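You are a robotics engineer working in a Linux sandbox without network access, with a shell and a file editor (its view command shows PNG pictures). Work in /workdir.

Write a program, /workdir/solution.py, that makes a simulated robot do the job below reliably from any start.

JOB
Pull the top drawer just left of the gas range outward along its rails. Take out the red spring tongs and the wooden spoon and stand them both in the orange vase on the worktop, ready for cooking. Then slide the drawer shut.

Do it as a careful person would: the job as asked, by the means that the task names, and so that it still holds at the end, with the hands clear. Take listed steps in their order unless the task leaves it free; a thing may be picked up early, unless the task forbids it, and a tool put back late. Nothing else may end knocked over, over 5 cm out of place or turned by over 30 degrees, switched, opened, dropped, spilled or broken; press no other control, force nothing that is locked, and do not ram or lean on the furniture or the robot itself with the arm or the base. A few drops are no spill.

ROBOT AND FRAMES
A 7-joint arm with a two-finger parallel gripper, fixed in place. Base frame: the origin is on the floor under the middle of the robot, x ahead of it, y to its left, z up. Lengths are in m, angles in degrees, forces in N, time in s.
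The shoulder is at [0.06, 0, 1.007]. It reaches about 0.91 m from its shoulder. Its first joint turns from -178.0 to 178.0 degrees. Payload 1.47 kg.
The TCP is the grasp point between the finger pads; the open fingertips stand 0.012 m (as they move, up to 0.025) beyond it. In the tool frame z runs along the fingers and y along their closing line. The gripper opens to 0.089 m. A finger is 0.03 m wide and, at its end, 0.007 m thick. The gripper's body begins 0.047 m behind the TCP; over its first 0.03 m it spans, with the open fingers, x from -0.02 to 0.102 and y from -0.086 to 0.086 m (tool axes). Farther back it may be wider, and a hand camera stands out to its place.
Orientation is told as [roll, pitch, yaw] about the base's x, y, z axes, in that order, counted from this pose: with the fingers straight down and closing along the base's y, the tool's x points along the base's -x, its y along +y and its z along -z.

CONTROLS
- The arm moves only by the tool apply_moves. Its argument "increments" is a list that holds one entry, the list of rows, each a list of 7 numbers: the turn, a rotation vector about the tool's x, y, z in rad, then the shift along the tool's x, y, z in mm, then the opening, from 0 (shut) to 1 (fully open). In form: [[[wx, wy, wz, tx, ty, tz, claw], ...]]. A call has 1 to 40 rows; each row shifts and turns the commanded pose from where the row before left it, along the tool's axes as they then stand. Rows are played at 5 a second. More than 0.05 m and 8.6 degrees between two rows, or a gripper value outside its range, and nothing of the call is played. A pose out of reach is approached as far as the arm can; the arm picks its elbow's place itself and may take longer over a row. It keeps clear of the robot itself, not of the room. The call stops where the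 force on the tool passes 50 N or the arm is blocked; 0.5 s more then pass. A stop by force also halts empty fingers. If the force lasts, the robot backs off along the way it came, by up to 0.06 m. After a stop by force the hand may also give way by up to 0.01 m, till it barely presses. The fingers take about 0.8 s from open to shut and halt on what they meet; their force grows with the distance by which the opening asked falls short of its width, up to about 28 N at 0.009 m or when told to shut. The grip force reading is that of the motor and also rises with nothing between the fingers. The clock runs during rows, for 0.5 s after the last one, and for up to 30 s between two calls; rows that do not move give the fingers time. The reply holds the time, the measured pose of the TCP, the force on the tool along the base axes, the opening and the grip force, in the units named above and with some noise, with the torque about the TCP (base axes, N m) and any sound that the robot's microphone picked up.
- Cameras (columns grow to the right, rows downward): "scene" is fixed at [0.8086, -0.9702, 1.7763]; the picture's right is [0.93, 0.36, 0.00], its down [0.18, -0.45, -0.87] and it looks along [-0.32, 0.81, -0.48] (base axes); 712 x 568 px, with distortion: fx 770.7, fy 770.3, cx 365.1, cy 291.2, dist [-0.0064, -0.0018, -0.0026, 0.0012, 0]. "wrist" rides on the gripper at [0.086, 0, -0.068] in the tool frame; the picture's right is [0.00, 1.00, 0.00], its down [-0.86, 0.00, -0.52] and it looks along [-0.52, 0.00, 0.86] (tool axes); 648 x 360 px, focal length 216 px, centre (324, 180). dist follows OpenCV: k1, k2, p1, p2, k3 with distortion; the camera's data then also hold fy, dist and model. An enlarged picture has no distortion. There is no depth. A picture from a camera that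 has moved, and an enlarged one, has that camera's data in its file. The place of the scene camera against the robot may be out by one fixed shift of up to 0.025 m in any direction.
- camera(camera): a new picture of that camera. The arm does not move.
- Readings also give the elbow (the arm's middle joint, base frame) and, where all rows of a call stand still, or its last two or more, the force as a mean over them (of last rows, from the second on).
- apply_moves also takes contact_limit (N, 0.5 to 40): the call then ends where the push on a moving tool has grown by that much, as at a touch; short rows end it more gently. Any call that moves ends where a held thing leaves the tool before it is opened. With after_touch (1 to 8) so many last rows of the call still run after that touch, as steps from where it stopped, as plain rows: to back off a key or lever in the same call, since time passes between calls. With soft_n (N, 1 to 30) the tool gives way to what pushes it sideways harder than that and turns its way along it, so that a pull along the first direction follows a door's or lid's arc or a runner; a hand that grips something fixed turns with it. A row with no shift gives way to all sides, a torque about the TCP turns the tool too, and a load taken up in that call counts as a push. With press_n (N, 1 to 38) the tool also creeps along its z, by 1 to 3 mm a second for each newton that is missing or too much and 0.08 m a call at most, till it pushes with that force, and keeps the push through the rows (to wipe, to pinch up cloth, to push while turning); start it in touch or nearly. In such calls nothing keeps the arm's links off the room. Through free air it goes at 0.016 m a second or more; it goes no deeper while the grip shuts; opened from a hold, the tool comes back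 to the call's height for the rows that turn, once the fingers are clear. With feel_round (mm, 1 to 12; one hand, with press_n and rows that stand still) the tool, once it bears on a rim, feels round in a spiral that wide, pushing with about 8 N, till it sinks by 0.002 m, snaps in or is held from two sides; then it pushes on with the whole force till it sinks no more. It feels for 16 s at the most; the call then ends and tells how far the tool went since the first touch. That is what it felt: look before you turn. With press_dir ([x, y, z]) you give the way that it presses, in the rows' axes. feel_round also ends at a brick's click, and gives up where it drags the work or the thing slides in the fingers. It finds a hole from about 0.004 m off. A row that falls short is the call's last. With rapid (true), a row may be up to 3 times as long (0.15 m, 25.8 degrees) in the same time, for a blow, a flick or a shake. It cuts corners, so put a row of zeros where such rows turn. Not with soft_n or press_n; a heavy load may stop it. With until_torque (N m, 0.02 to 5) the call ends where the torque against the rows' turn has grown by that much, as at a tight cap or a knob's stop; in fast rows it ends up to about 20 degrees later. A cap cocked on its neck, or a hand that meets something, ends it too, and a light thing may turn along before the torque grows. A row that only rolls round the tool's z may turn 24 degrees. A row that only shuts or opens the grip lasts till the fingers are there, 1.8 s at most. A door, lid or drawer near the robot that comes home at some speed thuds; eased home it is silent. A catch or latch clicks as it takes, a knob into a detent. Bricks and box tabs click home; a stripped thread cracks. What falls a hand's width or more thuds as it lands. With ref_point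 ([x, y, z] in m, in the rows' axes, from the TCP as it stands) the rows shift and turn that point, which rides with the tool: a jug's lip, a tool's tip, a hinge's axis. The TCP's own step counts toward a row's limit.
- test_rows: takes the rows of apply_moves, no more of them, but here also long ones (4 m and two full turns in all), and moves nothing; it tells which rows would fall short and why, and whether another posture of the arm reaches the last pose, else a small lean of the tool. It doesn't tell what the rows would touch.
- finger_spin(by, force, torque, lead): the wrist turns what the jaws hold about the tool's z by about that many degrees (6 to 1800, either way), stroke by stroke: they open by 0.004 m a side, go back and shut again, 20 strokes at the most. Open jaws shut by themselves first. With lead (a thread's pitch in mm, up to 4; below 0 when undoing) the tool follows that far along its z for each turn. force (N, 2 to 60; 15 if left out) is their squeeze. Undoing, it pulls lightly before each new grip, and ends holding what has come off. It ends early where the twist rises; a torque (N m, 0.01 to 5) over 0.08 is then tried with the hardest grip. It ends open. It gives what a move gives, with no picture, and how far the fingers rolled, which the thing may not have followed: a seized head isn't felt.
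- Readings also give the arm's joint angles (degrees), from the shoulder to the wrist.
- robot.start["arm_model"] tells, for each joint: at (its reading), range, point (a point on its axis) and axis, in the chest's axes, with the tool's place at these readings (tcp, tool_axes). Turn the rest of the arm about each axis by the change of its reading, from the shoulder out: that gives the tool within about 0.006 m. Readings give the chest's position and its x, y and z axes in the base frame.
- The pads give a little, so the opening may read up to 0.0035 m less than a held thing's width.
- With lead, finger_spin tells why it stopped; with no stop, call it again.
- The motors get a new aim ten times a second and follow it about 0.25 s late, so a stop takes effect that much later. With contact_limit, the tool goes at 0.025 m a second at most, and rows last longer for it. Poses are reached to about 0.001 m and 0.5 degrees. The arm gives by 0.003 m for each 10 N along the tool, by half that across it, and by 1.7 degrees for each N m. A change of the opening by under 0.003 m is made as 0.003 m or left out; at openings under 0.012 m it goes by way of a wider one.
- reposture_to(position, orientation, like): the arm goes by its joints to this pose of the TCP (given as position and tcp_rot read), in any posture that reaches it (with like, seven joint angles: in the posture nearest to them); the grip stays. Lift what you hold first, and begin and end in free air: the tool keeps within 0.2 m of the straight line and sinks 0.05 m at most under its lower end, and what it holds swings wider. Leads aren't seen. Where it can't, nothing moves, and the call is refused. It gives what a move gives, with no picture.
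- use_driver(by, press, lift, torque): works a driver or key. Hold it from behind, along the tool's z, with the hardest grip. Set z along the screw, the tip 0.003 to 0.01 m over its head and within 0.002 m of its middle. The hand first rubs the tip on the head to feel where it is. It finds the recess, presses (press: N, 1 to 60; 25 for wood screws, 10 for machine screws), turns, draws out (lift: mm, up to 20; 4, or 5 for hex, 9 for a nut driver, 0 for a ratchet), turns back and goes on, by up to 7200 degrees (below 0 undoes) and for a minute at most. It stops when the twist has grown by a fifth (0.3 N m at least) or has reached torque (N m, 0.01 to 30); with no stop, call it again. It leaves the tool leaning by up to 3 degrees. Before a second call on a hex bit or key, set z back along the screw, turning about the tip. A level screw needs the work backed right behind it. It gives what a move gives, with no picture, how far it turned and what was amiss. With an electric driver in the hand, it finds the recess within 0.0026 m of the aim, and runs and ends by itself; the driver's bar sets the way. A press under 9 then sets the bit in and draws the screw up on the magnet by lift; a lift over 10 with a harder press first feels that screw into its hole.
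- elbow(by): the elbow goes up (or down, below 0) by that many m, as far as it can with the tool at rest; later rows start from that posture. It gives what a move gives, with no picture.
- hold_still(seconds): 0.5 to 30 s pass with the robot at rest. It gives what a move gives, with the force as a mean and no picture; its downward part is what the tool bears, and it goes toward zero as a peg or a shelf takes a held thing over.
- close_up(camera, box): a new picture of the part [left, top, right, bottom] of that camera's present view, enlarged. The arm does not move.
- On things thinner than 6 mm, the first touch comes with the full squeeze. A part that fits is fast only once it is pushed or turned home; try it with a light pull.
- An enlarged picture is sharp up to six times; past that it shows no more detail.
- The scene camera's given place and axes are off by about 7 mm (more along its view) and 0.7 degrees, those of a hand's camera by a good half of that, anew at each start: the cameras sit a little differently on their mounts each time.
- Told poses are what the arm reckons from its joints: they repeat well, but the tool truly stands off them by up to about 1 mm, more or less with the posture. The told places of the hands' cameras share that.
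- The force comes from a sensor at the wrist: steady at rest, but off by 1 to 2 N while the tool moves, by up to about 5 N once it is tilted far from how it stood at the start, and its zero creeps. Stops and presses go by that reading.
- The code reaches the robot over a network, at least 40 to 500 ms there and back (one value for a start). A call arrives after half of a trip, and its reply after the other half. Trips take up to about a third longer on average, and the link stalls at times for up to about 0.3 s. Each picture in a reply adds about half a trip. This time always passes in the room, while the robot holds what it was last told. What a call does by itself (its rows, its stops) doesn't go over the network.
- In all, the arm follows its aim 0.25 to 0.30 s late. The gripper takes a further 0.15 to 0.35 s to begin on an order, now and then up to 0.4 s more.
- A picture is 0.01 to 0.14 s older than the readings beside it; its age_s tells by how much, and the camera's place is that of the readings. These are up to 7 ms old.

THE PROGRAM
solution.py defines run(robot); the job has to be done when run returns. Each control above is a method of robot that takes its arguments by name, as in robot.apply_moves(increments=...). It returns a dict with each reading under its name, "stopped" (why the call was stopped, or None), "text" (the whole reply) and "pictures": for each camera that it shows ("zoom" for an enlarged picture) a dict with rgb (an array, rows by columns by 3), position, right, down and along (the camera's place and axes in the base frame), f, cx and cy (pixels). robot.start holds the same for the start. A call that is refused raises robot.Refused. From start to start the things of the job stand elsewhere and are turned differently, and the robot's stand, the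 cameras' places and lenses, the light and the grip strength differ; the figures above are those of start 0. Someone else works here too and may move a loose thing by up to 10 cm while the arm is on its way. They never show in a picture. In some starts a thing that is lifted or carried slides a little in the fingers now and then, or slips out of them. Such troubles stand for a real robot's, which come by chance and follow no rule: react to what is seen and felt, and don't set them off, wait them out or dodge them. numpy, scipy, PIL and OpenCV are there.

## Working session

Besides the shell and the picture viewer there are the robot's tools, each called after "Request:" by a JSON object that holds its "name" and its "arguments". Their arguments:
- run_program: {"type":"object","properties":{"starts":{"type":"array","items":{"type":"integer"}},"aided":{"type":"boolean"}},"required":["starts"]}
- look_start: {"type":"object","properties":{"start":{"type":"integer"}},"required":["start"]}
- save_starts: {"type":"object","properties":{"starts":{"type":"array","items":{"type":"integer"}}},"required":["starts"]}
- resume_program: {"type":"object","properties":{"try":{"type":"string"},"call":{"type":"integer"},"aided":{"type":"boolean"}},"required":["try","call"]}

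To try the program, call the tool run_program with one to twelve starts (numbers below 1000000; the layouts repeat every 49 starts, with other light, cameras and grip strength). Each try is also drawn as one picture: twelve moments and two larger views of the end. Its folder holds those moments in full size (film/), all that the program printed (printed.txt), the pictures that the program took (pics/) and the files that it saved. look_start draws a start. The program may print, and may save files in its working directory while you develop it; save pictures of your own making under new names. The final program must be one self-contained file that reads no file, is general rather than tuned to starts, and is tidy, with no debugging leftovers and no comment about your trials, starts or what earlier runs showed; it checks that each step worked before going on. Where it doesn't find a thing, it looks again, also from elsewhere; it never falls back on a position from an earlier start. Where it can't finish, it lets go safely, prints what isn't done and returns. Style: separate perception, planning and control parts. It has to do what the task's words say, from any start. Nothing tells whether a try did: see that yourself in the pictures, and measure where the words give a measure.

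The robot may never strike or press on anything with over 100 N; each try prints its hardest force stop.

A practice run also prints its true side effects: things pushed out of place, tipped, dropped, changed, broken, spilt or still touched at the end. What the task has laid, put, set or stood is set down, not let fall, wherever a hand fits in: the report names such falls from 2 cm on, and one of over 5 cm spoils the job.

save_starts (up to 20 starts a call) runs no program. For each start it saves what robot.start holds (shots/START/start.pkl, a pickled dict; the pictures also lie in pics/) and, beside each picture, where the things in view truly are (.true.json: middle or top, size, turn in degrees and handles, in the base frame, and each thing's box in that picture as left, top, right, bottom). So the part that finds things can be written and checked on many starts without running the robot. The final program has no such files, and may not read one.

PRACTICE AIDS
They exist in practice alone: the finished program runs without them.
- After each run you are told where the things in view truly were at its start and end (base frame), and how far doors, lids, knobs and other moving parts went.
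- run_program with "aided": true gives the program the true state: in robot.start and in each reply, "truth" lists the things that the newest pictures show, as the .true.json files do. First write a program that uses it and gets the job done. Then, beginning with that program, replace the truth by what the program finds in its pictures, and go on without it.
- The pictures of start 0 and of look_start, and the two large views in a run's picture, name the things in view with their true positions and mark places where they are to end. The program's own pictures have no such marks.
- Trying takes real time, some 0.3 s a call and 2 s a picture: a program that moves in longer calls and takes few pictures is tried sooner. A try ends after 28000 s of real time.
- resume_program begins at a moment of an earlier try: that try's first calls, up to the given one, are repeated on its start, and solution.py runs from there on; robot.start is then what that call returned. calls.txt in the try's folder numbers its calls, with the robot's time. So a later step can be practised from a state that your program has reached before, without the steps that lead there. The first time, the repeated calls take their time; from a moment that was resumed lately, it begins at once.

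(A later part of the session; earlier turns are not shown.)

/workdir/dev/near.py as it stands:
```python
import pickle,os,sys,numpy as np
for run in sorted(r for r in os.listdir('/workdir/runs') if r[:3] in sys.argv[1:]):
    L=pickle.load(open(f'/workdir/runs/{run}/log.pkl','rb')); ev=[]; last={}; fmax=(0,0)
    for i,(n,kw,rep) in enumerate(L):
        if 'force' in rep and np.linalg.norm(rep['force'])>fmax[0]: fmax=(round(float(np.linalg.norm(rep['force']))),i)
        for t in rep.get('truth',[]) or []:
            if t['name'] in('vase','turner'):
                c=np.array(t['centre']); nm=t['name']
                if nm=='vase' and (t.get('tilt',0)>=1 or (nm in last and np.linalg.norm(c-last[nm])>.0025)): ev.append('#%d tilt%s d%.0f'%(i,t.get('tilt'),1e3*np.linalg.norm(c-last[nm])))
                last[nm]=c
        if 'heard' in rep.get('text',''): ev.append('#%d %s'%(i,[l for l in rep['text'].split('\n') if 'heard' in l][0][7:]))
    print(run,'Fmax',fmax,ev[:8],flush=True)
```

Request:
{"name": "run_program", "arguments": {"starts": [160,142,152,155,156,158,161,162,166,167,173,175], "aided": true}}

```text
start 160: the program ran to its end; ended at 320 s after 155 calls; force stops 0; side effects: none; picture: runs/021_start160/film.png
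truly, at the start (base frame, m): pan cabinet right drawer middle [0.347, 0.559, 0.77], slid to 0.0 (shut 0.0, open 0.4); vase middle [0.251, 0.73, 1.0], turned -124.0 degrees
truly, at the end (base frame, m): pan cabinet right drawer middle [0.347, 0.559, 0.77], slid to 0.0 (shut 0.0, open 0.4); vase middle [0.251, 0.73, 1.0], turned -124.0 degrees
truly, parts that move: pan cabinet right drawer slides from 0 (shut) to 400 (open) mm: 0 at the start, 0 to 147.2 on the way, 0 at the end; left front burner knob turns from 0 (shut) to 180 (open) degrees: 0 at the start, 0 to 0 on the way, 0 at the end; left rear burner knob turns from 0 (shut) to 180 (open) degrees: 0 at the start, 0 to 0 on the way, 0 at the end; pan cabinet right door turns from 0 (shut) to 100 (open) degrees: 0 at the start, 0 to 0 on the way, 0 at the end; pan cabinet left drawer slides from 0 (shut) to 400 (open) mm: 0 at the start, 0 to 0 on the way, 0 at the end
Not done: standing the tongs in the vase (the tongs cannot be found); standing the wooden spoon in the vase (no grip on the wooden spoon is within reach) |

start 142: the program ran to its end; ended at 172 s after 88 calls; force stops 0; side effects: none; picture: runs/021_start142/film.png
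truly, at the start (base frame, m): pan cabinet right drawer middle [0.296, 0.609, 0.77], slid to 0.0 (shut 0.0, open 0.4); vase middle [0.185, 0.741, 1.0], turned -116.0 degrees; rubber glove middle [-0.095, 0.408, 0.905]
truly, at the end (base frame, m): pan cabinet right drawer middle [0.296, 0.609, 0.77], slid to 0.0 (shut 0.0, open 0.4); vase middle [0.185, 0.741, 1.0], turned -116.0 degrees; rubber glove middle [-0.095, 0.408, 0.905]
truly, parts that move: pan cabinet right drawer slides from 0 (shut) to 400 (open) mm: 0 at the start, 0 to 191.5 on the way, 0 at the end; left front burner knob turns from 0 (shut) to 180 (open) degrees: 0 at the start, 0 to 0 on the way, 0 at the end; left rear burner knob turns from 0 (shut) to 180 (open) degrees: 0 at the start, 0 to 0 on the way, 0 at the end; pan cabinet right door turns from 0 (shut) to 100 (open) degrees: 0 at the start, 0 to 0 on the way, 0 at the end
Not done: standing the tongs in the vase (no grip on the tongs is within reach); standing the wooden spoon in the vase (no grip on the wooden spoon is within reach) |

start 152: the program ran to its end; ended at 225 s after 106 calls; force stops 0; side effects: none; picture: runs/021_start152/film.png
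truly, at the start (base frame, m): pan cabinet right drawer middle [0.196, 0.809, 0.77], slid to 0.0 (shut 0.0, open 0.4); vase middle [0.103, 0.828, 1.0], turned 7.0 degrees
truly, at the end (base frame, m): pan cabinet right drawer middle [0.196, 0.809, 0.77], slid to 0.0 (shut 0.0, open 0.4); tongs middle [0.085, 0.826, 1.063], turned 128.0 degrees; vase middle [0.103, 0.828, 1.0], turned 7.0 degrees; wooden spoon middle [0.121, 0.814, 1.058], turned -41.0 degrees
truly, parts that move: pan cabinet right drawer slides from 0 (shut) to 400 (open) mm: 0 at the start, 0 to 388 on the way, 0 at the end; left front burner knob turns from 0 (shut) to 180 (open) degrees: 0 at the start, 0 to 0 on the way, 0 at the end; left rear burner knob turns from 0 (shut) to 180 (open) degrees: 0 at the start, 0 to 0 on the way, 0 at the end; pan cabinet right door turns from 0 (shut) to 100 (open) degrees: 0 at the start, 0 to 0 on the way, 0 at the end
T:stand L195 t-0 W:stand L200 t-0 Done: the tongs and the spoon stand in the vase, and the drawer is shut. |

start 155: the program ran to its end; ended at 358 s after 148 calls; force stops 0; side effects: none; picture: runs/021_start155/film.png
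truly, at the start (base frame, m): pan cabinet right drawer middle [0.759, -0.197, 0.77], slid to 0.0 (shut 0.0, open 0.4); vase middle [0.656, 0.034, 1.0], turned -36.0 degrees
truly, at the end (base frame, m): pan cabinet right drawer middle [0.759, -0.197, 0.77], slid to 0.0 (shut 0.0, open 0.4); tongs middle [0.674, 0.039, 1.062], turned -40.0 degrees; vase middle [0.656, 0.034, 1.0], turned -36.0 degrees; wooden spoon middle [0.639, 0.046, 1.057], turned 144.0 degrees
truly, parts that move: pan cabinet right drawer slides from 0 (shut) to 400 (open) mm: 0 at the start, 0 to 383.9 on the way, 0 at the end; left front burner knob turns from 0 (shut) to 180 (open) degrees: 0 at the start, 0 to 0 on the way, 0 at the end; left rear burner knob turns from 0 (shut) to 180 (open) degrees: 0 at the start, 0 to 0 on the way, 0 at the end; pan cabinet right door turns from 0 (shut) to 100 (open) degrees: 0 at the start, 0 to 0 on the way, 0 at the end; pan cabinet left drawer slides from 0 (shut) to 400 (open) mm: 0 at the start, 0 to 0 on the way, 0 at the end
T:stand L205 t10 The tongs: stopped in row 2: the held thing left the tool; the commanded pose is now the measured one | T:stand L205 t-0 W:drag L135 t-10 W:stand L200 t-0 The wooden spoon: stopped in row 8: the force on the tool changed by as much as was asked; the commanded pose now lies on the row's line, as far along as the tool got | W:stand L190 t10 Done: the tongs and the spoon stand in the vase, and the drawer is shut. |

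start 156: the program ran to its end; ended at 213 s after 100 calls; force stops 0; side effects: none; picture: runs/021_start156/film.png
truly, at the start (base frame, m): pan cabinet right drawer middle [0.859, -0.147, 0.77], slid to 0.0 (shut 0.0, open 0.4); vase middle [0.848, -0.174, 1.0], turned 44.0 degrees
truly, at the end (base frame, m): pan cabinet right drawer middle [0.859, -0.147, 0.77], slid to 0.0 (shut 0.0, open 0.4); tongs middle [0.855, -0.159, 1.062], turned 5.0 degrees; vase middle [0.848, -0.174, 1.0], turned 44.0 degrees; wooden spoon middle [0.83, -0.184, 1.058], turned -151.0 degrees
truly, parts that move: pan cabinet right drawer slides from 0 (shut) to 400 (open) mm: 0 at the start, 0 to 388.4 on the way, 0 at the end; left front burner knob turns from 0 (shut) to 180 (open) degrees: 0 at the start, 0 to 0 on the way, 0 at the end; left rear burner knob turns from 0 (shut) to 180 (open) degrees: 0 at the start, 0 to 0 on the way, 0 at the end; pan cabinet right door turns from 0 (shut) to 100 (open) degrees: 0 at the start, 0 to 0 on the way, 0 at the end; oven temperature knob turns from 0 (shut) to 260 (open) degrees: 0 at the start, 0 to 0 on the way, 0 at the end
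T:stand L195 t-0 W:stand L200 t-0 Done: the tongs and the spoon stand in the vase, and the drawer is shut. |

start 158: the program ran to its end; ended at 253 s after 117 calls; force stops 0; side effects: none; picture: runs/021_start158/film.png
truly, at the start (base frame, m): pan cabinet right drawer middle [0.433, -0.711, 0.77], slid to 0.0 (shut 0.0, open 0.4); vase middle [0.354, -0.738, 1.0], turned -103.0 degrees
truly, at the end (base frame, m): pan cabinet right drawer middle [0.433, -0.711, 0.77], slid to 0.0 (shut 0.0, open 0.4); tongs middle [0.369, -0.746, 1.063], turned -92.0 degrees; vase middle [0.354, -0.738, 1.0], turned -103.0 degrees; wooden spoon middle [0.341, -0.72, 1.057], turned 115.0 degrees
truly, parts that move: pan cabinet right drawer slides from 0 (shut) to 400 (open) mm: 0 at the start, 0 to 387 on the way, 0 at the end; left front burner knob turns from 0 (shut) to 180 (open) degrees: 0 at the start, 0 to 0 on the way, 0 at the end; left rear burner knob turns from 0 (shut) to 180 (open) degrees: 0 at the start, 0 to 0 on the way, 0 at the end; pan cabinet right door turns from 0 (shut) to 100 (open) degrees: 0 at the start, 0 to 0 on the way, 0 at the end
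T:stand L205 t10 W:drag L155 t-0 W:stand L200 t-0 Done: the tongs and the spoon stand in the vase, and the drawer is shut. |

start 161: the program ran to its end; ended at 351 s after 138 calls; force stops 0; side effects: none; picture: runs/021_start161/film.png
truly, at the start (base frame, m): pan cabinet right drawer middle [0.247, 0.659, 0.77], slid to 0.0 (shut 0.0, open 0.4); vase middle [0.118, 0.776, 1.0], turned 141.0 degrees
truly, at the end (base frame, m): pan cabinet right drawer middle [0.247, 0.659, 0.77], slid to 0.0 (shut 0.0, open 0.4); tongs middle [0.111, 0.791, 1.061], turned 66.0 degrees; vase middle [0.118, 0.776, 1.0], turned 141.0 degrees; wooden spoon middle [0.099, 0.766, 1.061], turned -156.0 degrees
truly, parts that move: pan cabinet right drawer slides from 0 (shut) to 400 (open) mm: 0 at the start, 0 to 251.9 on the way, 0 at the end; left front burner knob turns from 0 (shut) to 180 (open) degrees: 0 at the start, 0 to 0 on the way, 0 at the end; pan cabinet left drawer slides from 0 (shut) to 400 (open) mm: 0 at the start, 0 to 0 on the way, 0 at the end; left rear burner knob turns from 0 (shut) to 180 (open) degrees: 0 at the start, 0 to 0 on the way, 0 at the end; pan cabinet right door turns from 0 (shut) to 100 (open) degrees: 0 at the start, 0 to 0 on the way, 0 at the end; oven temperature knob turns from 0 (shut) to 260 (open) degrees: 0 at the start, 0 to 0 on the way, 0 at the end
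T:stand L205 t30 W:drag L35 t-0 W:lay L95 t-10 W:stand L200 t-0 Done: the tongs and the spoon stand in the vase, and the drawer is shut. |

start 162: the program ran to its end; ended at 269 s after 122 calls; force stops 0; side effects: none; picture: runs/021_start162/film.png
truly, at the start (base frame, m): pan cabinet right drawer middle [0.709, -0.397, 0.77], slid to 0.0 (shut 0.0, open 0.4); vase middle [0.791, -0.237, 1.0], turned 50.0 degrees; rubber glove middle [0.508, -0.005, 0.905]
truly, at the end (base frame, m): pan cabinet right drawer middle [0.709, -0.397, 0.77], slid to 0.0 (shut 0.0, open 0.4); tongs middle [0.808, -0.238, 1.062], turned -51.0 degrees; vase middle [0.791, -0.237, 1.0], turned 50.0 degrees; wooden spoon middle [0.774, -0.224, 1.058], turned 131.0 degrees; rubber glove middle [0.508, -0.005, 0.905]
truly, parts that move: pan cabinet right drawer slides from 0 (shut) to 400 (open) mm: 0 at the start, 0 to 388.6 on the way, 0 at the end; left front burner knob turns from 0 (shut) to 180 (open) degrees: 0 at the start, 0 to 0 on the way, 0 at the end; left rear burner knob turns from 0 (shut) to 180 (open) degrees: 0 at the start, 0 to 0 on the way, 0 at the end; pan cabinet right door turns from 0 (shut) to 100 (open) degrees: 0 at the start, 0 to 0 on the way, 0 at the end; pan cabinet left drawer slides from 0 (shut) to 400 (open) mm: 0 at the start, 0 to 0 on the way, 0 at the end
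T:stand L205 t-0 W:drag L135 t-10 W:stand L200 t-0 Done: the tongs and the spoon stand in the vase, and the drawer is shut. |

start 166: the program ran to its end; ended at 275 s after 119 calls; force stops 0; side effects: none; picture: runs/021_start166/film.png
truly, at the start (base frame, m): pan cabinet right drawer middle [0.809, -0.247, 0.77], slid to 0.0 (shut 0.0, open 0.4); vase middle [0.805, -0.133, 1.0], turned 104.0 degrees
truly, at the end (base frame, m): pan cabinet right drawer middle [0.809, -0.247, 0.77], slid to 0.0 (shut 0.0, open 0.4); tongs middle [0.813, -0.116, 1.061], turned 14.0 degrees; vase middle [0.805, -0.133, 1.0], turned 104.0 degrees; wooden spoon middle [0.785, -0.14, 1.057], turned -166.0 degrees
truly, parts that move: pan cabinet right drawer slides from 0 (shut) to 400 (open) mm: 0 at the start, 0 to 391.8 on the way, 0 at the end; left front burner knob turns from 0 (shut) to 180 (open) degrees: 0 at the start, 0 to 0 on the way, 0 at the end; left rear burner knob turns from 0 (shut) to 180 (open) degrees: 0 at the start, 0 to 0 on the way, 0 at the end; pan cabinet right door turns from 0 (shut) to 100 (open) degrees: 0 at the start, 0 to 0 on the way, 0 at the end; pan cabinet left drawer slides from 0 (shut) to 400 (open) mm: 0 at the start, 0 to 0 on the way, 0 at the end
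T:stand L195 t-0 W:drag L115 t-0 W:stand L200 t-0 Done: the tongs and the spoon stand in the vase, and the drawer is shut. |

start 167: the program ran to its end; ended at 375 s after 151 calls; force stops 0; side effects: none; picture: runs/021_start167/film.png
truly, at the start (base frame, m): pan cabinet right drawer middle [0.64, 0.363, 0.77], slid to 0.0 (shut 0.0, open 0.4); vase middle [0.573, 0.586, 1.0], turned -23.0 degrees
truly, at the end (base frame, m): pan cabinet right drawer middle [0.64, 0.363, 0.77], slid to 0.0 (shut 0.0, open 0.4); tongs middle [0.564, 0.602, 1.061], turned 70.0 degrees; vase middle [0.573, 0.586, 1.0], turned -23.0 degrees; wooden spoon middle [0.559, 0.569, 1.061], turned -122.0 degrees
truly, parts that move: pan cabinet right drawer slides from 0 (shut) to 400 (open) mm: 0 at the start, 0 to 270.9 on the way, 0 at the end; left front burner knob turns from 0 (shut) to 180 (open) degrees: 0 at the start, 0 to 0 on the way, 0 at the end; pan cabinet right door turns from 0 (shut) to 100 (open) degrees: 0 at the start, 0 to 0 on the way, 0 at the end; left rear burner knob turns from 0 (shut) to 180 (open) degrees: 0 at the start, 0 to 0 on the way, 0 at the end; pan cabinet left drawer slides from 0 (shut) to 400 (open) mm: 0 at the start, 0 to 0 on the way, 0 at the end
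T:drag L115 t-20 T:lay L115 t-20 T:stand L205 t-0 W:stand L200 t20 Done: the tongs and the spoon stand in the vase, and the drawer is shut. |

start 173: the program ran to its end; ended at 510 s after 218 calls; force stops 0; side effects: none; picture: runs/021_start173/film.png
truly, at the start (base frame, m): pan cabinet right drawer middle [0.428, 0.575, 0.77], slid to 0.0 (shut 0.0, open 0.4); vase middle [0.48, 0.685, 1.0], turned 31.0 degrees; left front burner knob middle [0.484, 0.16, 0.866], turned to 0.0 degrees (shut 0.0, open 180.0)
truly, at the end (base frame, m): pan cabinet right drawer middle [0.428, 0.575, 0.77], slid to 0.0 (shut 0.0, open 0.4); tongs middle [0.484, 0.704, 1.063], turned 13.0 degrees; vase middle [0.48, 0.685, 1.0], turned 31.0 degrees; wooden spoon middle [0.46, 0.683, 1.059], turned -156.0 degrees
truly, parts that move: pan cabinet right drawer slides from 0 (shut) to 400 (open) mm: 0 at the start, 0 to 250.9 on the way, 0 at the end; left front burner knob turns from 0 (shut) to 180 (open) degrees: 0 at the start, 0 to 0 on the way, 0 at the end; left rear burner knob turns from 0 (shut) to 180 (open) degrees: 0 at the start, 0 to 0 on the way, 0 at the end; pan cabinet right door turns from 0 (shut) to 100 (open) degrees: 0 at the start, 0 to 0 on the way, 0 at the end; oven temperature knob turns from 0 (shut) to 260 (open) degrees: 0 at the start, 0 to 0 on the way, 0 at the end; pan cabinet left drawer slides from 0 (shut) to 400 (open) mm: 0 at the start, 0 to 0 on the way, 0 at the end
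T:lay L95 t-30 T:stand L205 t-0 W:lay L15 t-20 The wooden spoon: something is in the way of laying it down | The wooden spoon: something is in the way of laying it down | The wooden spoon: something is in the way of laying it down | The wooden spoon: something is in the way of laying it down | W:lay L155 t-5 W:stand L200 t-0 Done: the tongs and the spoon stand in the vase, and the drawer is shut. |

start 175: the program ran to its end; ended at 284 s after 122 calls; force stops 0; side effects: none; picture: runs/021_start175/film.png
truly, at the start (base frame, m): pan cabinet right drawer middle [0.746, 0.398, 0.77], slid to 0.0 (shut 0.0, open 0.4); vase middle [0.774, 0.311, 1.0], turned 133.0 degrees
truly, at the end (base frame, m): pan cabinet right drawer middle [0.746, 0.398, 0.77], slid to 0.0 (shut 0.0, open 0.4); tongs middle [0.772, 0.329, 1.063], turned 36.0 degrees; vase middle [0.774, 0.311, 1.0], turned 133.0 degrees; wooden spoon middle [0.757, 0.3, 1.058], turned -137.0 degrees
truly, parts that move: pan cabinet right drawer slides from 0 (shut) to 400 (open) mm: 0 at the start, 0 to 388.7 on the way, 0 at the end; left front burner knob turns from 0 (shut) to 180 (open) degrees: 0 at the start, 0 to 0 on the way, 0 at the end; left rear burner knob turns from 0 (shut) to 180 (open) degrees: 0 at the start, 0 to 0 on the way, 0 at the end; oven temperature knob turns from 0 (shut) to 260 (open) degrees: 0 at the start, 0 to 0 on the way, 0 at the end; pan cabinet right door turns from 0 (shut) to 100 (open) degrees: 0 at the start, 0 to 0 on the way, 0 at the end
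T:stand L195 t-10 W:drag L135 t-0 W:stand L200 t10 Done: the tongs and the spoon stand in the vase, and the drawer is shut. |
```

```bash
cd /workdir; python3 dev/near.py 021; awk '/lay L15 /,/lay L155/' runs/021_start173/calls.log | cut -c1-210 | grep -v "repos" | head -90
```

```text
021_start142 Fmax (17, 22) ['#82 click']
021_start152 Fmax (14, 24) ['#100 click']
021_start155 Fmax (19, 18) ['#142 click']
021_start156 Fmax (12, 16) ['#93 click']
021_start158 Fmax (16, 15) ['#111 click']
021_start160 Fmax (13, 146) ['#147 click']
021_start161 Fmax (9, 21) ['#131 click']
021_start162 Fmax (10, 115) ['#116 click']
021_start166 Fmax (11, 16) ['#113 click']
021_start167 Fmax (10, 144) ['#145 click']
021_start173 Fmax (22, 118) ['#208 click']
021_start175 Fmax (13, 18) ['#116 click']
> carry_out ('wooden spoon', 'lay L15 t-20 c-1 r0', 'cost 4.6 -0.0')
  #94 apply t216 cpu13 [0.1372, 0.3053, 0.9919] F [-1.5, 1.5, 1.7] T  w 0.0265 q [97, -46, -7, 156, -30, 60, 74]    
> aim
< aim [0, 0, 0]
  #101 apply t232  [0.2289, 0.4045, 0.7963] F [-0.9, 1.5, 1.1] T [-0.25, -0.08, -0.07] w 0.0265 q [-16, 50, 84, 142, -90, 52, -94]  {'contact_limit': 10}  
> aim
< aim [0, 0, 0]
  #103 apply t235  [0.2285, 0.4048, 0.7614] F [-0.9, 1.2, 1.7] T [-0.26, -0.08, -0.08] w 0.0265 q [-11, 52, 77, 142, -98, 51, -89]  {'contact_limit': 3} STOP stopped in row 4: the force on the tool changed by a
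  #104 apply t236  [0.2294, 0.4046, 0.7614] F [-0.8, 1.7, 0.9] T  w 0.0265 q [-11, 52, 77, 142, -98, 51, -89]    
  #105 apply t238  [0.2296, 0.4044, 0.7625] F [-0.7, 1.2, 0.6] T  w 0.0124 q [-11, 52, 77, 142, -98, 51, -89]    
> lift
  #106 apply t260  [0.0211, 0.1939, 1.1715] F [1.0, -1.4, -1.7] T [0.14, 0.22, -0.07] w 0.0124 q [-29, 53, 151, 116, -7, 114, -95]  {'contact_limit': 10}  
> lay
  #112 apply t270  [0.1945, 0.5169, 0.9832] F [-6.2, -7.1, 14.8] T  w 0.0236 q [40, 22, 52, 95, -36, 81, -65]    
  #113 apply t271  [0.1933, 0.5148, 0.9811] F [-3.6, -5.7, 3.4] T [-0.77, 0.11, -0.05] w 0.0203 q [41, 23, 52, 94, -36, 82, -65]  {'contact_limit': 5} STOP stopped in row 1: the force on the tool changed by as 
  #114 apply t274  [0.1963, 0.518, 1.0365] F [-3.8, -3.9, -1.1] T  w 0.0128 q [40, 19, 53, 90, -34, 86, -68]    
< lay RAISES something is in the way of laying it down
< carry_out RAISES something is in the way of laying it down
PRINT The wooden spoon: something is in the way of laying it down
> set_aside
> held_now
< held_now ('UNSURE', 'foot moved', [0, 0, 0], 'foot-vase', [-289, -170, 99], 'true handle in model', [-7, -1, -26], 'true foot z', 0.78)
> lay
  #118 apply t280  [0.198, 0.5216, 0.9929] F [-1.7, -6.8, 20.8] T  w 0.0151 q [43, 20, 48, 95, -35, 79, -66]    
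  #119 apply t282  [0.1968, 0.5193, 1.0273] F [0.1, 0.2, 1.0] T  w 0.0148 q [43, 18, 49, 92, -34, 83, -68]    
< lay RAISES something is in the way of laying it down
PRINT The wooden spoon: something is in the way of laying it down
> held_now
< held_now ('UNSURE', 'foot moved', [0, 0, 0], 'foot-vase', [-289, -168, 90], 'true handle in model', [-12, -4, -18], 'true foot z', 0.778)
> lay
  #123 apply t288  [0.1986, 0.521, 0.9905] F [2.7, -1.1, 19.1] T  w 0.0148 q [43, 20, 48, 95, -35, 80, -66]    
  #124 apply t290  [0.1985, 0.5208, 0.9906] F [-0.1, -0.4, 2.2] T [-0.37, -0.17, 0.03] w 0.0148 q [43, 20, 48, 95, -34, 80, -66]  {'contact_limit': 5} STOP stopped in row 1: the force on the tool changed by as 
  #125 apply t291  [0.1952, 0.5184, 1.0385] F [-0.2, -0.2, 0.3] T  w 0.0148 q [44, 18, 49, 90, -33, 85, -69]    
< lay RAISES something is in the way of laying it down
PRINT The wooden spoon: something is in the way of laying it down
> held_now
< held_now ('UNSURE', 'foot moved', [0, 0, 0], 'foot-vase', [-290, -169, 101], 'true handle in model', [-13, -4, -17], 'true foot z', 0.789)
> lay
  #129 apply t298  [0.1987, 0.5206, 0.9898] F [3.8, -1.9, 18.6] T  w 0.0148 q [45, 19, 45, 95, -33, 79, -67]    
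  #130 apply t299  [0.1979, 0.5202, 0.9888] F [-0.4, -0.7, -0.1] T [-0.39, -0.31, 0.05] w 0.0148 q [45, 19, 45, 96, -33, 78, -67]  {'contact_limit': 5} STOP stopped in row 1: the force on the tool changed by as
  #131 apply t301  [0.1958, 0.5188, 1.0394] F [0.6, 0.2, 0.3] T  w 0.0148 q [46, 17, 46, 90, -32, 85, -70]    
< lay RAISES something is in the way of laying it down
PRINT The wooden spoon: something is in the way of laying it down
  #132 apply t304  [0.1963, 0.5187, 0.9788] F [0.3, -1.1, 1.4] T [-0.32, -0.36, 0.06] w 0.0148 q [45, 19, 45, 98, -34, 76, -66]  {'contact_limit': 4} STOP stopped in row 3: the force on the tool changed by as m
  #133 apply t306  [0.1947, 0.5201, 0.9789] F [-1.2, 0.5, 0.7] T  w 0.0265 q [45, 19, 45, 98, -34, 76, -66]    
  #134 apply t310  [0.1686, 0.5262, 1.0545] F [-1.5, 0.7, 0.5] T [-0.1, -0.19, -0.01] w 0.0265 q [50, 19, 46, 86, -32, 89, -68]  {'contact_limit': 8}  
> track_vase
< track_vase (np.float64(0.002), [-1, 4])
  #136 apply t312  [0.1687, 0.5263, 1.0542] F [-1.5, 0.6, 0.7] T  w 0.0887 q [50, 19, 46, 86, -32, 89, -68]    
> look_over
< look_over ('FOUND', ['floor', 'pull 0.256 true 0.250', 'tur [53, 3, -7] tilt0 at [-0.06, 0.13, 0.26, 0.13]', 'woo [5, 1, -4] tilt166 at [-0.04, -0.14, -0.04, 0.16]'])
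> track_vase
< track_vase (np.float64(0.002), [-1, 4])
  #140 apply t324  [0.2581, 0.2862, 0.9929] F [0.9, -0.1, -1.3] T  w 0.0887 q [35, -24, 4, 138, 28, 71, -124]    
> look_over
< look_over ('FOUND', ['floor', 'pull 0.257 true 0.250', 'tur [56, 2, 6] tilt0 at [-0.06, 0.13, 0.26, 0.13]', 'woo [4, 2, -4] tilt166 at [-0.04, -0.14, -0.04, 0.16]'])
> carry_out ('wooden spoon', 'lay L155 t-5 c1 r7', 'cost 2.6 -0.0')
```

View /workdir/runs/021_start173/film.png

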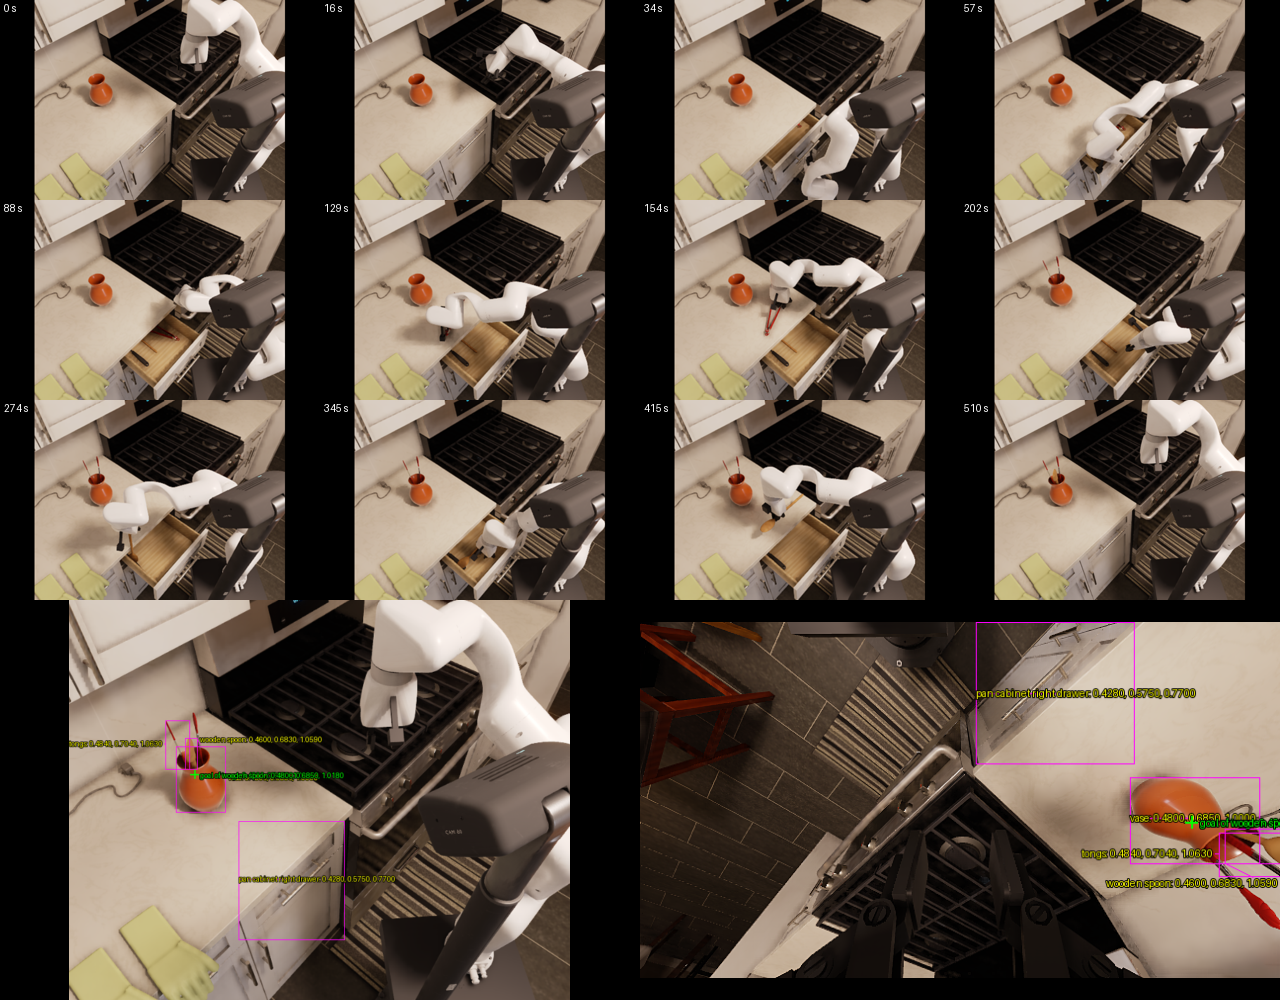

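```bash
cd /workdir && grep -H "^> carry_out" runs/*/calls.log | grep -E "'(lay) L([0-9]{2}) " | cut -c1-120; cat dev/states.py; cat /tmp/t67.py; awk '/lay L35 /,/stand L200/' runs/020_start939906/calls.log | cut -c1-200 | grep -v repos | head -40
```

```text
runs/015_start112/calls.log:> carry_out ('wooden spoon', 'lay L75 t-20 c-1 r0', 'cost 3.0 -0.0')
runs/015_start124/calls.log:> carry_out ('wooden spoon', 'lay L25 t-25 c-1 r0', 'cost 4.4 -0.0')
runs/015_start135/calls.log:> carry_out ('tongs', 'lay L95 t-42 c-1 r24', 'cost 3.3 0.7')
runs/017_start86/calls.log:> carry_out ('tongs', 'lay L95 t-42 c-1 r24', 'cost 3.2 0.7')
runs/017_start86/calls.log:> carry_out ('wooden spoon', 'lay L15 t-10 c-1 r0', 'cost 2.7 -0.0')
runs/017_start90/calls.log:> carry_out ('wooden spoon', 'lay L15 t15 c1 r0', 'cost 3.8 0.0')
runs/017_start95/calls.log:> carry_out ('wooden spoon', 'lay L95 t-10 c1 r0', 'cost 2.3 0.5')
runs/018_start67/calls.log:> carry_out ('wooden spoon', 'lay L95 t-10 c-1 r0', 'cost 2.3 -0.0')
runs/018_start73/calls.log:> carry_out ('wooden spoon', 'lay L95 t-0 c-1 r0', 'cost 1.1 -0.0')
runs/018_start74/calls.log:> carry_out ('wooden spoon', 'lay L55 t-0 c1 r0', 'cost 1.4 -0.0')
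runs/018_start83/calls.log:> carry_out ('wooden spoon', 'lay L15 t10 c1 r0', 'cost 2.3 -0.0')
runs/018_start83/calls.log:> carry_out ('wooden spoon', 'lay L95 t-10 c-1 r0', 'cost 2.2 -0.0')
runs/020_start123/calls.log:> carry_out ('wooden spoon', 'lay L95 t-10 c1 r0', 'cost 1.7 0.0')
runs/020_start939906/calls.log:> carry_out ('tongs', 'lay L95 t-42 c-1 r24', 'cost 3.5 0.4')
runs/020_start939906/calls.log:> carry_out ('wooden spoon', 'lay L35 t-20 c-1 r0', 'cost 1.8 0.0')
runs/021_start161/calls.log:> carry_out ('wooden spoon', 'lay L95 t-10 c-1 r0', 'cost 3.1 -0.0')
runs/021_start173/calls.log:> carry_out ('tongs', 'lay L95 t-30 c-1 r0', 'cost 3.6 -0.0')
runs/021_start173/calls.log:> carry_out ('wooden spoon', 'lay L15 t-20 c-1 r0', 'cost 4.6 -0.0')
exec(open('/workdir/dev/cases.py').read())
KINDS={k.name:k for k in (TONGS,SPOON,TURNER)}
def states(run): return pickle.load(open(f'/workdir/runs/{run}/states.pkl','rb'))
def restore(run,S):
    s=int(run.split('start')[1]); st=start_of(s%49); k=Kitchen(S['place'],S['vase']); k.pull=S['pull']; k.snags=S['snags']
    k.lying={n:Thing(KINDS[n],Pose(*p)) for n,p in S['lying'].items()}; k.standing={n:Thing(KINDS[n],Pose(*p)) for n,p in S['standing'].items()}
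    m=Motion(Arm(st),k,np.array(st['pictures']['scene']['position'])); g=S.get('grip')
    return k,m,S['q'],KINDS[S['kind']],g and Grip(Pose(*g[0]),Pose(*g[1]),*g[2:])
exec(open('/workdir/dev/states.py').read())
for run in sorted(r for r in os.listdir('/workdir/runs') if r[:3] in ('018',)):
    SS=[S for S in states(run) if S['what']=='move' and S['kind']==SPOON.name and S['ok'] and S['standing']]
    if not SS: continue
    k,m,q,kind,_=restore(run,SS[0]); k.snags=np.zeros((0,4)); rooms=vase_rooms(m,kind); out=[]
    for g in [g for g in utensil_grips(kind,(.20,),(0,10),(0,))][:4]:
        V=vase_visits(m,kind,g,rooms)
        if not V: out.append('-'); continue
        v=V[0]; o=room_to_open(m,v.way_out); sp=v.way_in[-1].carry(g.held); f=-unit((v.way_out[-1].p-v.way_out[0].p)*[1,1,0])
        out.append('%s c%.1f back%.0f s%.0f lean%.0f'%(gdesc(g).split(' ',2)[2][:-3],v.cost,1e3*np.linalg.norm(o.p-v.way_out[0].p),1e3*(sp.to_base([.2,0,0])-k.vase)@f,np.degrees(sp.R[:,0]@f)))
    print(run[9:],' | '.join(out),flush=True)
> carry_out ('wooden spoon', 'lay L35 t-20 c-1 r0', 'cost 1.8 0.0')
  #83 apply t186 cpu11 [0.2708, 0.3192, 0.94] F [-0.1, -0.3, 0.0] T  w 0.0259 q [11, -40, 40, 156, 59, 44, -82]    
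> aim
< aim [0, 0, 0]
  #86 apply t195  [0.3487, 0.4247, 0.7974] F [0.0, -0.4, 0.2] T [0.06, 0.01, 0.03] w 0.0259 q [79, 20, -19, 127, -25, 26, -97]  {'contact_limit': 10}  
> aim
< aim [0, 0, 0]
  #88 apply t198  [0.349, 0.426, 0.761] F [0.0, -0.3, 0.1] T [0.05, 0.01, 0.02] w 0.0259 q [80, 26, -21, 127, -25, 21, -96]  {'contact_limit': 3} STOP stopped in row 4: the force on the tool changed b
  #89 apply t199  [0.35, 0.425, 0.7609] F [-0.1, -0.3, 0.2] T  w 0.0259 q [80, 26, -21, 127, -25, 21, -96]    
  #90 apply t201  [0.3499, 0.4252, 0.7621] F [-0.1, -0.5, 0.0] T  w 0.0124 q [80, 26, -21, 127, -25, 21, -96]    
> lift
  #91 apply t222  [0.0483, 0.4263, 1.1597] F [0.0, -0.4, -0.4] T [0.05, 0.05, -0.01] w 0.0124 q [76, -7, 6, 94, 17, 95, -97]  {'contact_limit': 10}  
> lay
< lay RAISES the arm cannot follow the way
< carry_out RAISES the arm cannot follow the way
PRINT The wooden spoon: the arm cannot follow the way
> set_aside
> held_now
< held_now ('UNSURE', 'foot moved', [0, 0, 0], 'foot-vase', [-286, 218, 102], 'true handle in model', [91, 0, -14], 'true foot z', 0.952)
> lay
  #100 apply t237  [0.4167, 0.2976, 0.9787] F [-0.3, -0.4, 0.5] T  w 0.0124 q [22, -14, 15, 135, 17, 41, 146]    
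  #101 apply t240  [0.416, 0.2971, 0.9431] F [-0.1, -0.1, 1.0] T [0.15, -0.06, 0.03] w 0.0124 q [22, -11, 16, 139, 18, 34, 144]  {'contact_limit': 5} STOP stopped in row 3: the force on the tool chang
  #102 apply t241  [0.416, 0.2971, 0.9431] F [-0.2, -0.4, 0.6] T  w 0.0265 q [22, -11, 16, 139, 18, 34, 144]    
  #103 apply t244  [0.4165, 0.2971, 1.0216] F [-0.4, -0.5, 0.2] T  w 0.0265 q [21, -16, 15, 130, 16, 49, 147]    
> track_vase
< track_vase (np.float64(0.004), [1, -2])
  #105 apply t247  [0.4163, 0.2973, 1.0211] F [-0.2, -0.4, 0.2] T  w 0.0887 q [21, -16, 15, 130, 17, 49, 147]    
> look_over
< look_over ('FOUND', ['worktop', 'pull 0.252 true 0.251', 'tur [-2, -2, 8] tilt0 at [-0.08, 0.11, 0.25, 0.11]', 'woo [1, -1, -4] tilt13 at [0.02, -0.13, 0.16, 0.13]'])
> carry_out ('wooden spoon', 'stand L200 t-0 c1 r0', 'cost -0.0 1.1')
```

```bash
cd /workdir && for r in 015_start124 017_start86 017_start90 018_start83 018_start74; do echo "== $r"; grep "^> carry_out\|^PRINT" runs/$r/calls.log | cut -c1-110; awk '/lay L[1235]5 /{f=1} f&&/> lift/{g=1} g{print; n++} n>14{exit}' runs/$r/calls.log | grep -v "repos\|track_vase" | cut -c1-150; done
```

```text
== 015_start124
> carry_out ('tongs', 'lay L115 t-36 c-1 r7', 'cost 3.6 -0.0')
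> carry_out ('tongs', 'stand L205 t-0 c-1 r0', 'cost -0.0 0.5')
> carry_out ('wooden spoon', 'lay L25 t-25 c-1 r0', 'cost 4.4 -0.0')
> carry_out ('wooden spoon', 'stand L200 t-0 c-1 r0', 'cost -0.0 0.8')
PRINT Done: the tongs and the spoon stand in the vase, and the drawer is shut.
> lift
  #108 apply t272  [0.0214, 0.1969, 1.1686] F [0.3, 0.0, -1.0] w 0.0125 q [-15, 59, 151, 117, -15, 116, -84]  {'contact_limit': 10}  
> lay
  #112 apply t280  [0.2041, 0.5173, 0.9786] F [0.4, -0.3, -0.7] w 0.0125 q [28, 39, 78, 95, -59, 94, -53]    
  #113 apply t282  [0.2033, 0.5186, 0.9433] F [-0.3, -0.2, 0.4] w 0.0125 q [27, 41, 77, 98, -61, 91, -50]  {'contact_limit': 5} STOP stopped in row 3:
  #114 apply t284  [0.2034, 0.5186, 0.9433] F [0.1, 0.0, -0.4] w 0.0257 q [27, 41, 77, 98, -61, 91, -50]    
  #115 apply t287  [0.2041, 0.5175, 1.021] F [0.2, -0.3, -0.5] w 0.0257 q [28, 37, 80, 90, -57, 99, -55]    
  #117 apply t290  [0.2044, 0.5174, 1.021] F [0.3, -0.2, -0.5] w 0.0885 q [28, 37, 80, 90, -57, 99, -55]    
> look_over
== 017_start86
> carry_out ('tongs', 'lay L95 t-42 c-1 r24', 'cost 3.2 0.7')
> carry_out ('tongs', 'stand L205 t-0 c1 r0', 'cost -0.0 0.6')
PRINT The tongs: it does not lie where it was seen
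> carry_out ('tongs', 'stand L205 t-10 c1 r0', 'cost -0.0 0.7')
> carry_out ('wooden spoon', 'lay L15 t-10 c-1 r0', 'cost 2.7 -0.0')
> carry_out ('wooden spoon', 'stand L200 t-0 c1 r0', 'cost -0.0 0.9')
PRINT Done: the tongs and the spoon stand in the vase, and the drawer is shut.
> lift
  #104 apply t279  [0.0295, 0.4228, 1.1679] F [-0.7, -0.5, -0.6] T [0.06, -0.05, -0.04] w 0.0124 q [67, -8, 11, 95, 27, 97, -101]  {'contact_limit': 1
> lay
  #106 apply t285  [0.4098, 0.522, 0.9782] F [-0.2, -0.3, -0.2] T  w 0.0124 q [66, 38, -11, 61, -2, 85, -63]    
  #107 apply t288  [0.4103, 0.522, 0.9426] F [-0.2, -0.5, 0.6] T [0.08, 0.04, 0.03] w 0.0124 q [66, 38, -10, 67, -3, 80, -62]  {'contact_limit': 5} ST
  #108 apply t289  [0.4104, 0.522, 0.9426] F [-0.2, -0.4, 0.1] T  w 0.0257 q [66, 38, -10, 67, -3, 80, -62]    
  #109 apply t293  [0.4106, 0.5225, 1.0188] F [-0.2, -0.2, 0.0] T  w 0.0257 q [64, 41, -9, 49, -3, 95, -63]    
  #111 apply t296  [0.4106, 0.5225, 1.0193] F [-0.2, -0.1, 0.2] T  w 0.0888 q [64, 41, -9, 49, -3, 95, -63]    
> look_over
< look_over ('FOUND', ['worktop', 'pull 0.257 true 0.254', 'tur [-4, -1, 9] tilt0 at [-0.08, 0.11, 0.25, 0.11]', 'woo [3, 0, 3] tilt0 at [0.02, 0.13, 
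== 017_start90
> carry_out ('tongs', 'stand L250 t-0 c-1 r0', 'cost 3.1 0.7')
> carry_out ('wooden spoon', 'drag L55 t-0 c1 r0', 'cost 4.1 4.1')
> carry_out ('wooden spoon', 'lay L15 t15 c1 r0', 'cost 3.8 0.0')
PRINT The wooden spoon: stopped in row 3: the held thing left the tool; the commanded pose is now the measured
> carry_out ('wooden spoon', 'lay L145 t-25 c-1 r0', 'cost 3.7 -0.0')
> carry_out ('wooden spoon', 'stand L200 t-0 c1 r0', 'cost -0.0 0.8')
PRINT Done: the tongs and the spoon stand in the vase, and the drawer is shut.
> lift
  #100 apply t238  [0.1772, 0.2999, 0.8038] F [-0.8, -0.7, 0.2] T [0.09, -0.12, 0.01] w 0.0 q [104, 1, -39, 145, 8, 50, 14]  {'contact_limit': 10} STO
  #101 hold_ t239  [0.1772, 0.2999, 0.8038] F [-0.5, -0.5, 0.2] T  w 0.0 q [104, 1, -38, 145, 8, 50, 14]    
  #102 apply t245  [0.0365, 0.1567, 1.1628] F [-1.3, 0.1, 1.0] T  w 0.0 q [101, -30, -26, 118, 22, 130, 46]    
< lift RAISES stopped in row 3: the held thing left the tool; the commanded pose is now the measured one
< carry_out RAISES stopped in row 3: the held thing left the tool; the commanded pose is now the measured one
PRINT The wooden spoon: stopped in row 3: the held thing left the tool; the commanded pose is now the measured one
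  #104 apply t248  [0.0369, 0.1571, 1.1626] F [-1.3, 0.4, 0.8] T  w 0.0888 q [101, -30, -26, 118, 22, 130, 46]    
> look_over
< look_over ('FOUND', ['floor', 'pull 0.250 true 0.247', 'tur [-2, -1, 6] tilt0 at [-0.15, 0.07, 0.18, 0.07]', 'woo [4, -1, 3] tilt0 at [-0.18, -0.01,
> carry_out ('wooden spoon', 'lay L145 t-25 c-1 r0', 'cost 3.7 -0.0')
  #107 apply t269 cpu16 [0.1411, 0.3042, 0.9923] F [1.0, -0.5, -0.2] T  w 0.0264 q [90, -46, -2, 156, -26, 58, 70]    
== 018_start83
> carry_out ('tongs', 'drag L135 t-10 c-1 r24', 'cost 1.9 1.9')
> carry_out ('tongs', 'lay L115 t-0 c-1 r0', 'cost 1.3 -0.0')
> carry_out ('tongs', 'stand L205 t-0 c-1 r0', 'cost -0.0 0.5')
> carry_out ('wooden spoon', 'lay L15 t10 c1 r0', 'cost 2.3 -0.0')
PRINT The wooden spoon: stopped in row 4: the held thing left the tool; the commanded pose is now the measured
> carry_out ('wooden spoon', 'lay L95 t-10 c-1 r0', 'cost 2.2 -0.0')
> carry_out ('wooden spoon', 'stand L200 t-0 c-1 r0', 'cost -0.0 0.1')
PRINT Done: the tongs and the spoon stand in the vase, and the drawer is shut.
> lift
  #117 apply t236  [0.1691, 0.4158, 0.8118] F [0.0, -0.4, 0.2] T [0.06, 0.0, -0.02] w 0.0 q [7, 44, 72, 120, -35, 66, 54]  {'contact_limit': 10} STOP 
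  #118 hold_ t237  [0.1691, 0.4159, 0.8118] F [0.2, -0.5, 0.2] T  w 0.0 q [7, 44, 72, 120, -35, 66, 54]    
  #119 apply t243  [0.0517, 0.2961, 1.1646] F [0.8, -0.9, 0.2] T  w 0.0 q [-12, 34, 109, 96, 10, 120, 66]    
< lift RAISES stopped in row 4: the held thing left the tool; the commanded pose is now the measured one
< carry_out RAISES stopped in row 4: the held thing left the tool; the commanded pose is now the measured one
PRINT The wooden spoon: stopped in row 4: the held thing left the tool; the commanded pose is now the measured one
  #121 apply t245  [0.0509, 0.2955, 1.1641] F [0.6, -1.0, 0.3] T  w 0.0888 q [-12, 34, 109, 96, 10, 120, 66]    
> look_over
< look_over ('FOUND', ['floor', 'pull 0.300 true 0.298', 'tur [0, -4, -1] tilt0 at [-0.13, 0.11, 0.2, 0.11]', 'woo [0, -1, -6] tilt13 at [-0.14, 0.02,
> carry_out ('wooden spoon', 'lay L95 t-10 c-1 r0', 'cost 2.2 -0.0')
  #124 apply t260 cpu11 [0.099, 0.4353, 0.9901] F [-1.4, -0.5, -2.8] T  w 0.0256 q [37, 7, 63, 110, -29, 84, 138]    
== 018_start74
> carry_out ('tongs', 'drag L135 t-10 c-1 r24', 'cost 2.2 2.2')
> carry_out ('tongs', 'lay L135 t-10 c-1 r0', 'cost 1.6 0.1')
> carry_out ('tongs', 'stand L195 t-20 c1 r0', 'cost 0.0 1.0')
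> carry_out ('wooden spoon', 'drag L95 t-0 c1 r0', 'cost 1.2 1.2')
> carry_out ('wooden spoon', 'lay L55 t-0 c1 r0', 'cost 1.4 -0.0')
> carry_out ('wooden spoon', 'stand L200 t-0 c-1 r0', 'cost -0.0 0.3')
PRINT The wooden spoon: stopped in row 11: the held thing left the tool; the commanded pose is now the measure
> carry_out ('wooden spoon', 'stand L200 t-10 c1 r0', 'cost -0.0 0.8')
PRINT Done: the tongs and the spoon stand in the vase, and the drawer is shut.
> lift
  #129 apply t301  [0.2499, 0.0166, 1.0743] F [0.3, -0.1, -0.8] T [-0.01, 0.07, -0.02] w 0.0122 q [16, -43, 1, 134, -8, 105, -32]  {'contact_limit': 1
> lay
  #131 apply t308  [0.5796, 0.2298, 0.9757] F [-0.1, -0.1, -1.0] T  w 0.0122 q [26, 19, -2, 91, 1, 70, -22]    
  #132 apply t310  [0.5804, 0.2294, 0.9398] F [-0.2, -0.3, 0.3] T [-0.02, 0.06, 0.0] w 0.0122 q [26, 20, -2, 96, 1, 64, -22]  {'contact_limit': 5} STO
  #133 apply t312  [0.5804, 0.2295, 0.9397] F [0.0, 0.0, -0.1] T  w 0.0258 q [26, 20, -2, 96, 1, 64, -22]    
  #134 apply t315  [0.5795, 0.2291, 1.0172] F [0.0, 0.1, -0.3] T  w 0.0258 q [25, 18, -2, 86, 0, 76, -22]    
  #136 apply t317  [0.5796, 0.2293, 1.017] F [0.0, 0.0, -0.4] T  w 0.0887 q [25, 18, -2, 86, 0, 76, -22]    
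> look_over
< look_over ('FOUND', ['worktop', 'pull 0.293 true 0.292', 'tur [-5, -4, 3] tilt0 at [-0.19, 0.08, 0.14, 0.08]', 'woo [219, 0, -2] tilt13 at [-0.02, -
> carry_out ('wooden spoon', 'stand L200 t-0 c-1 r0', 'cost -0.0 0.3')
```

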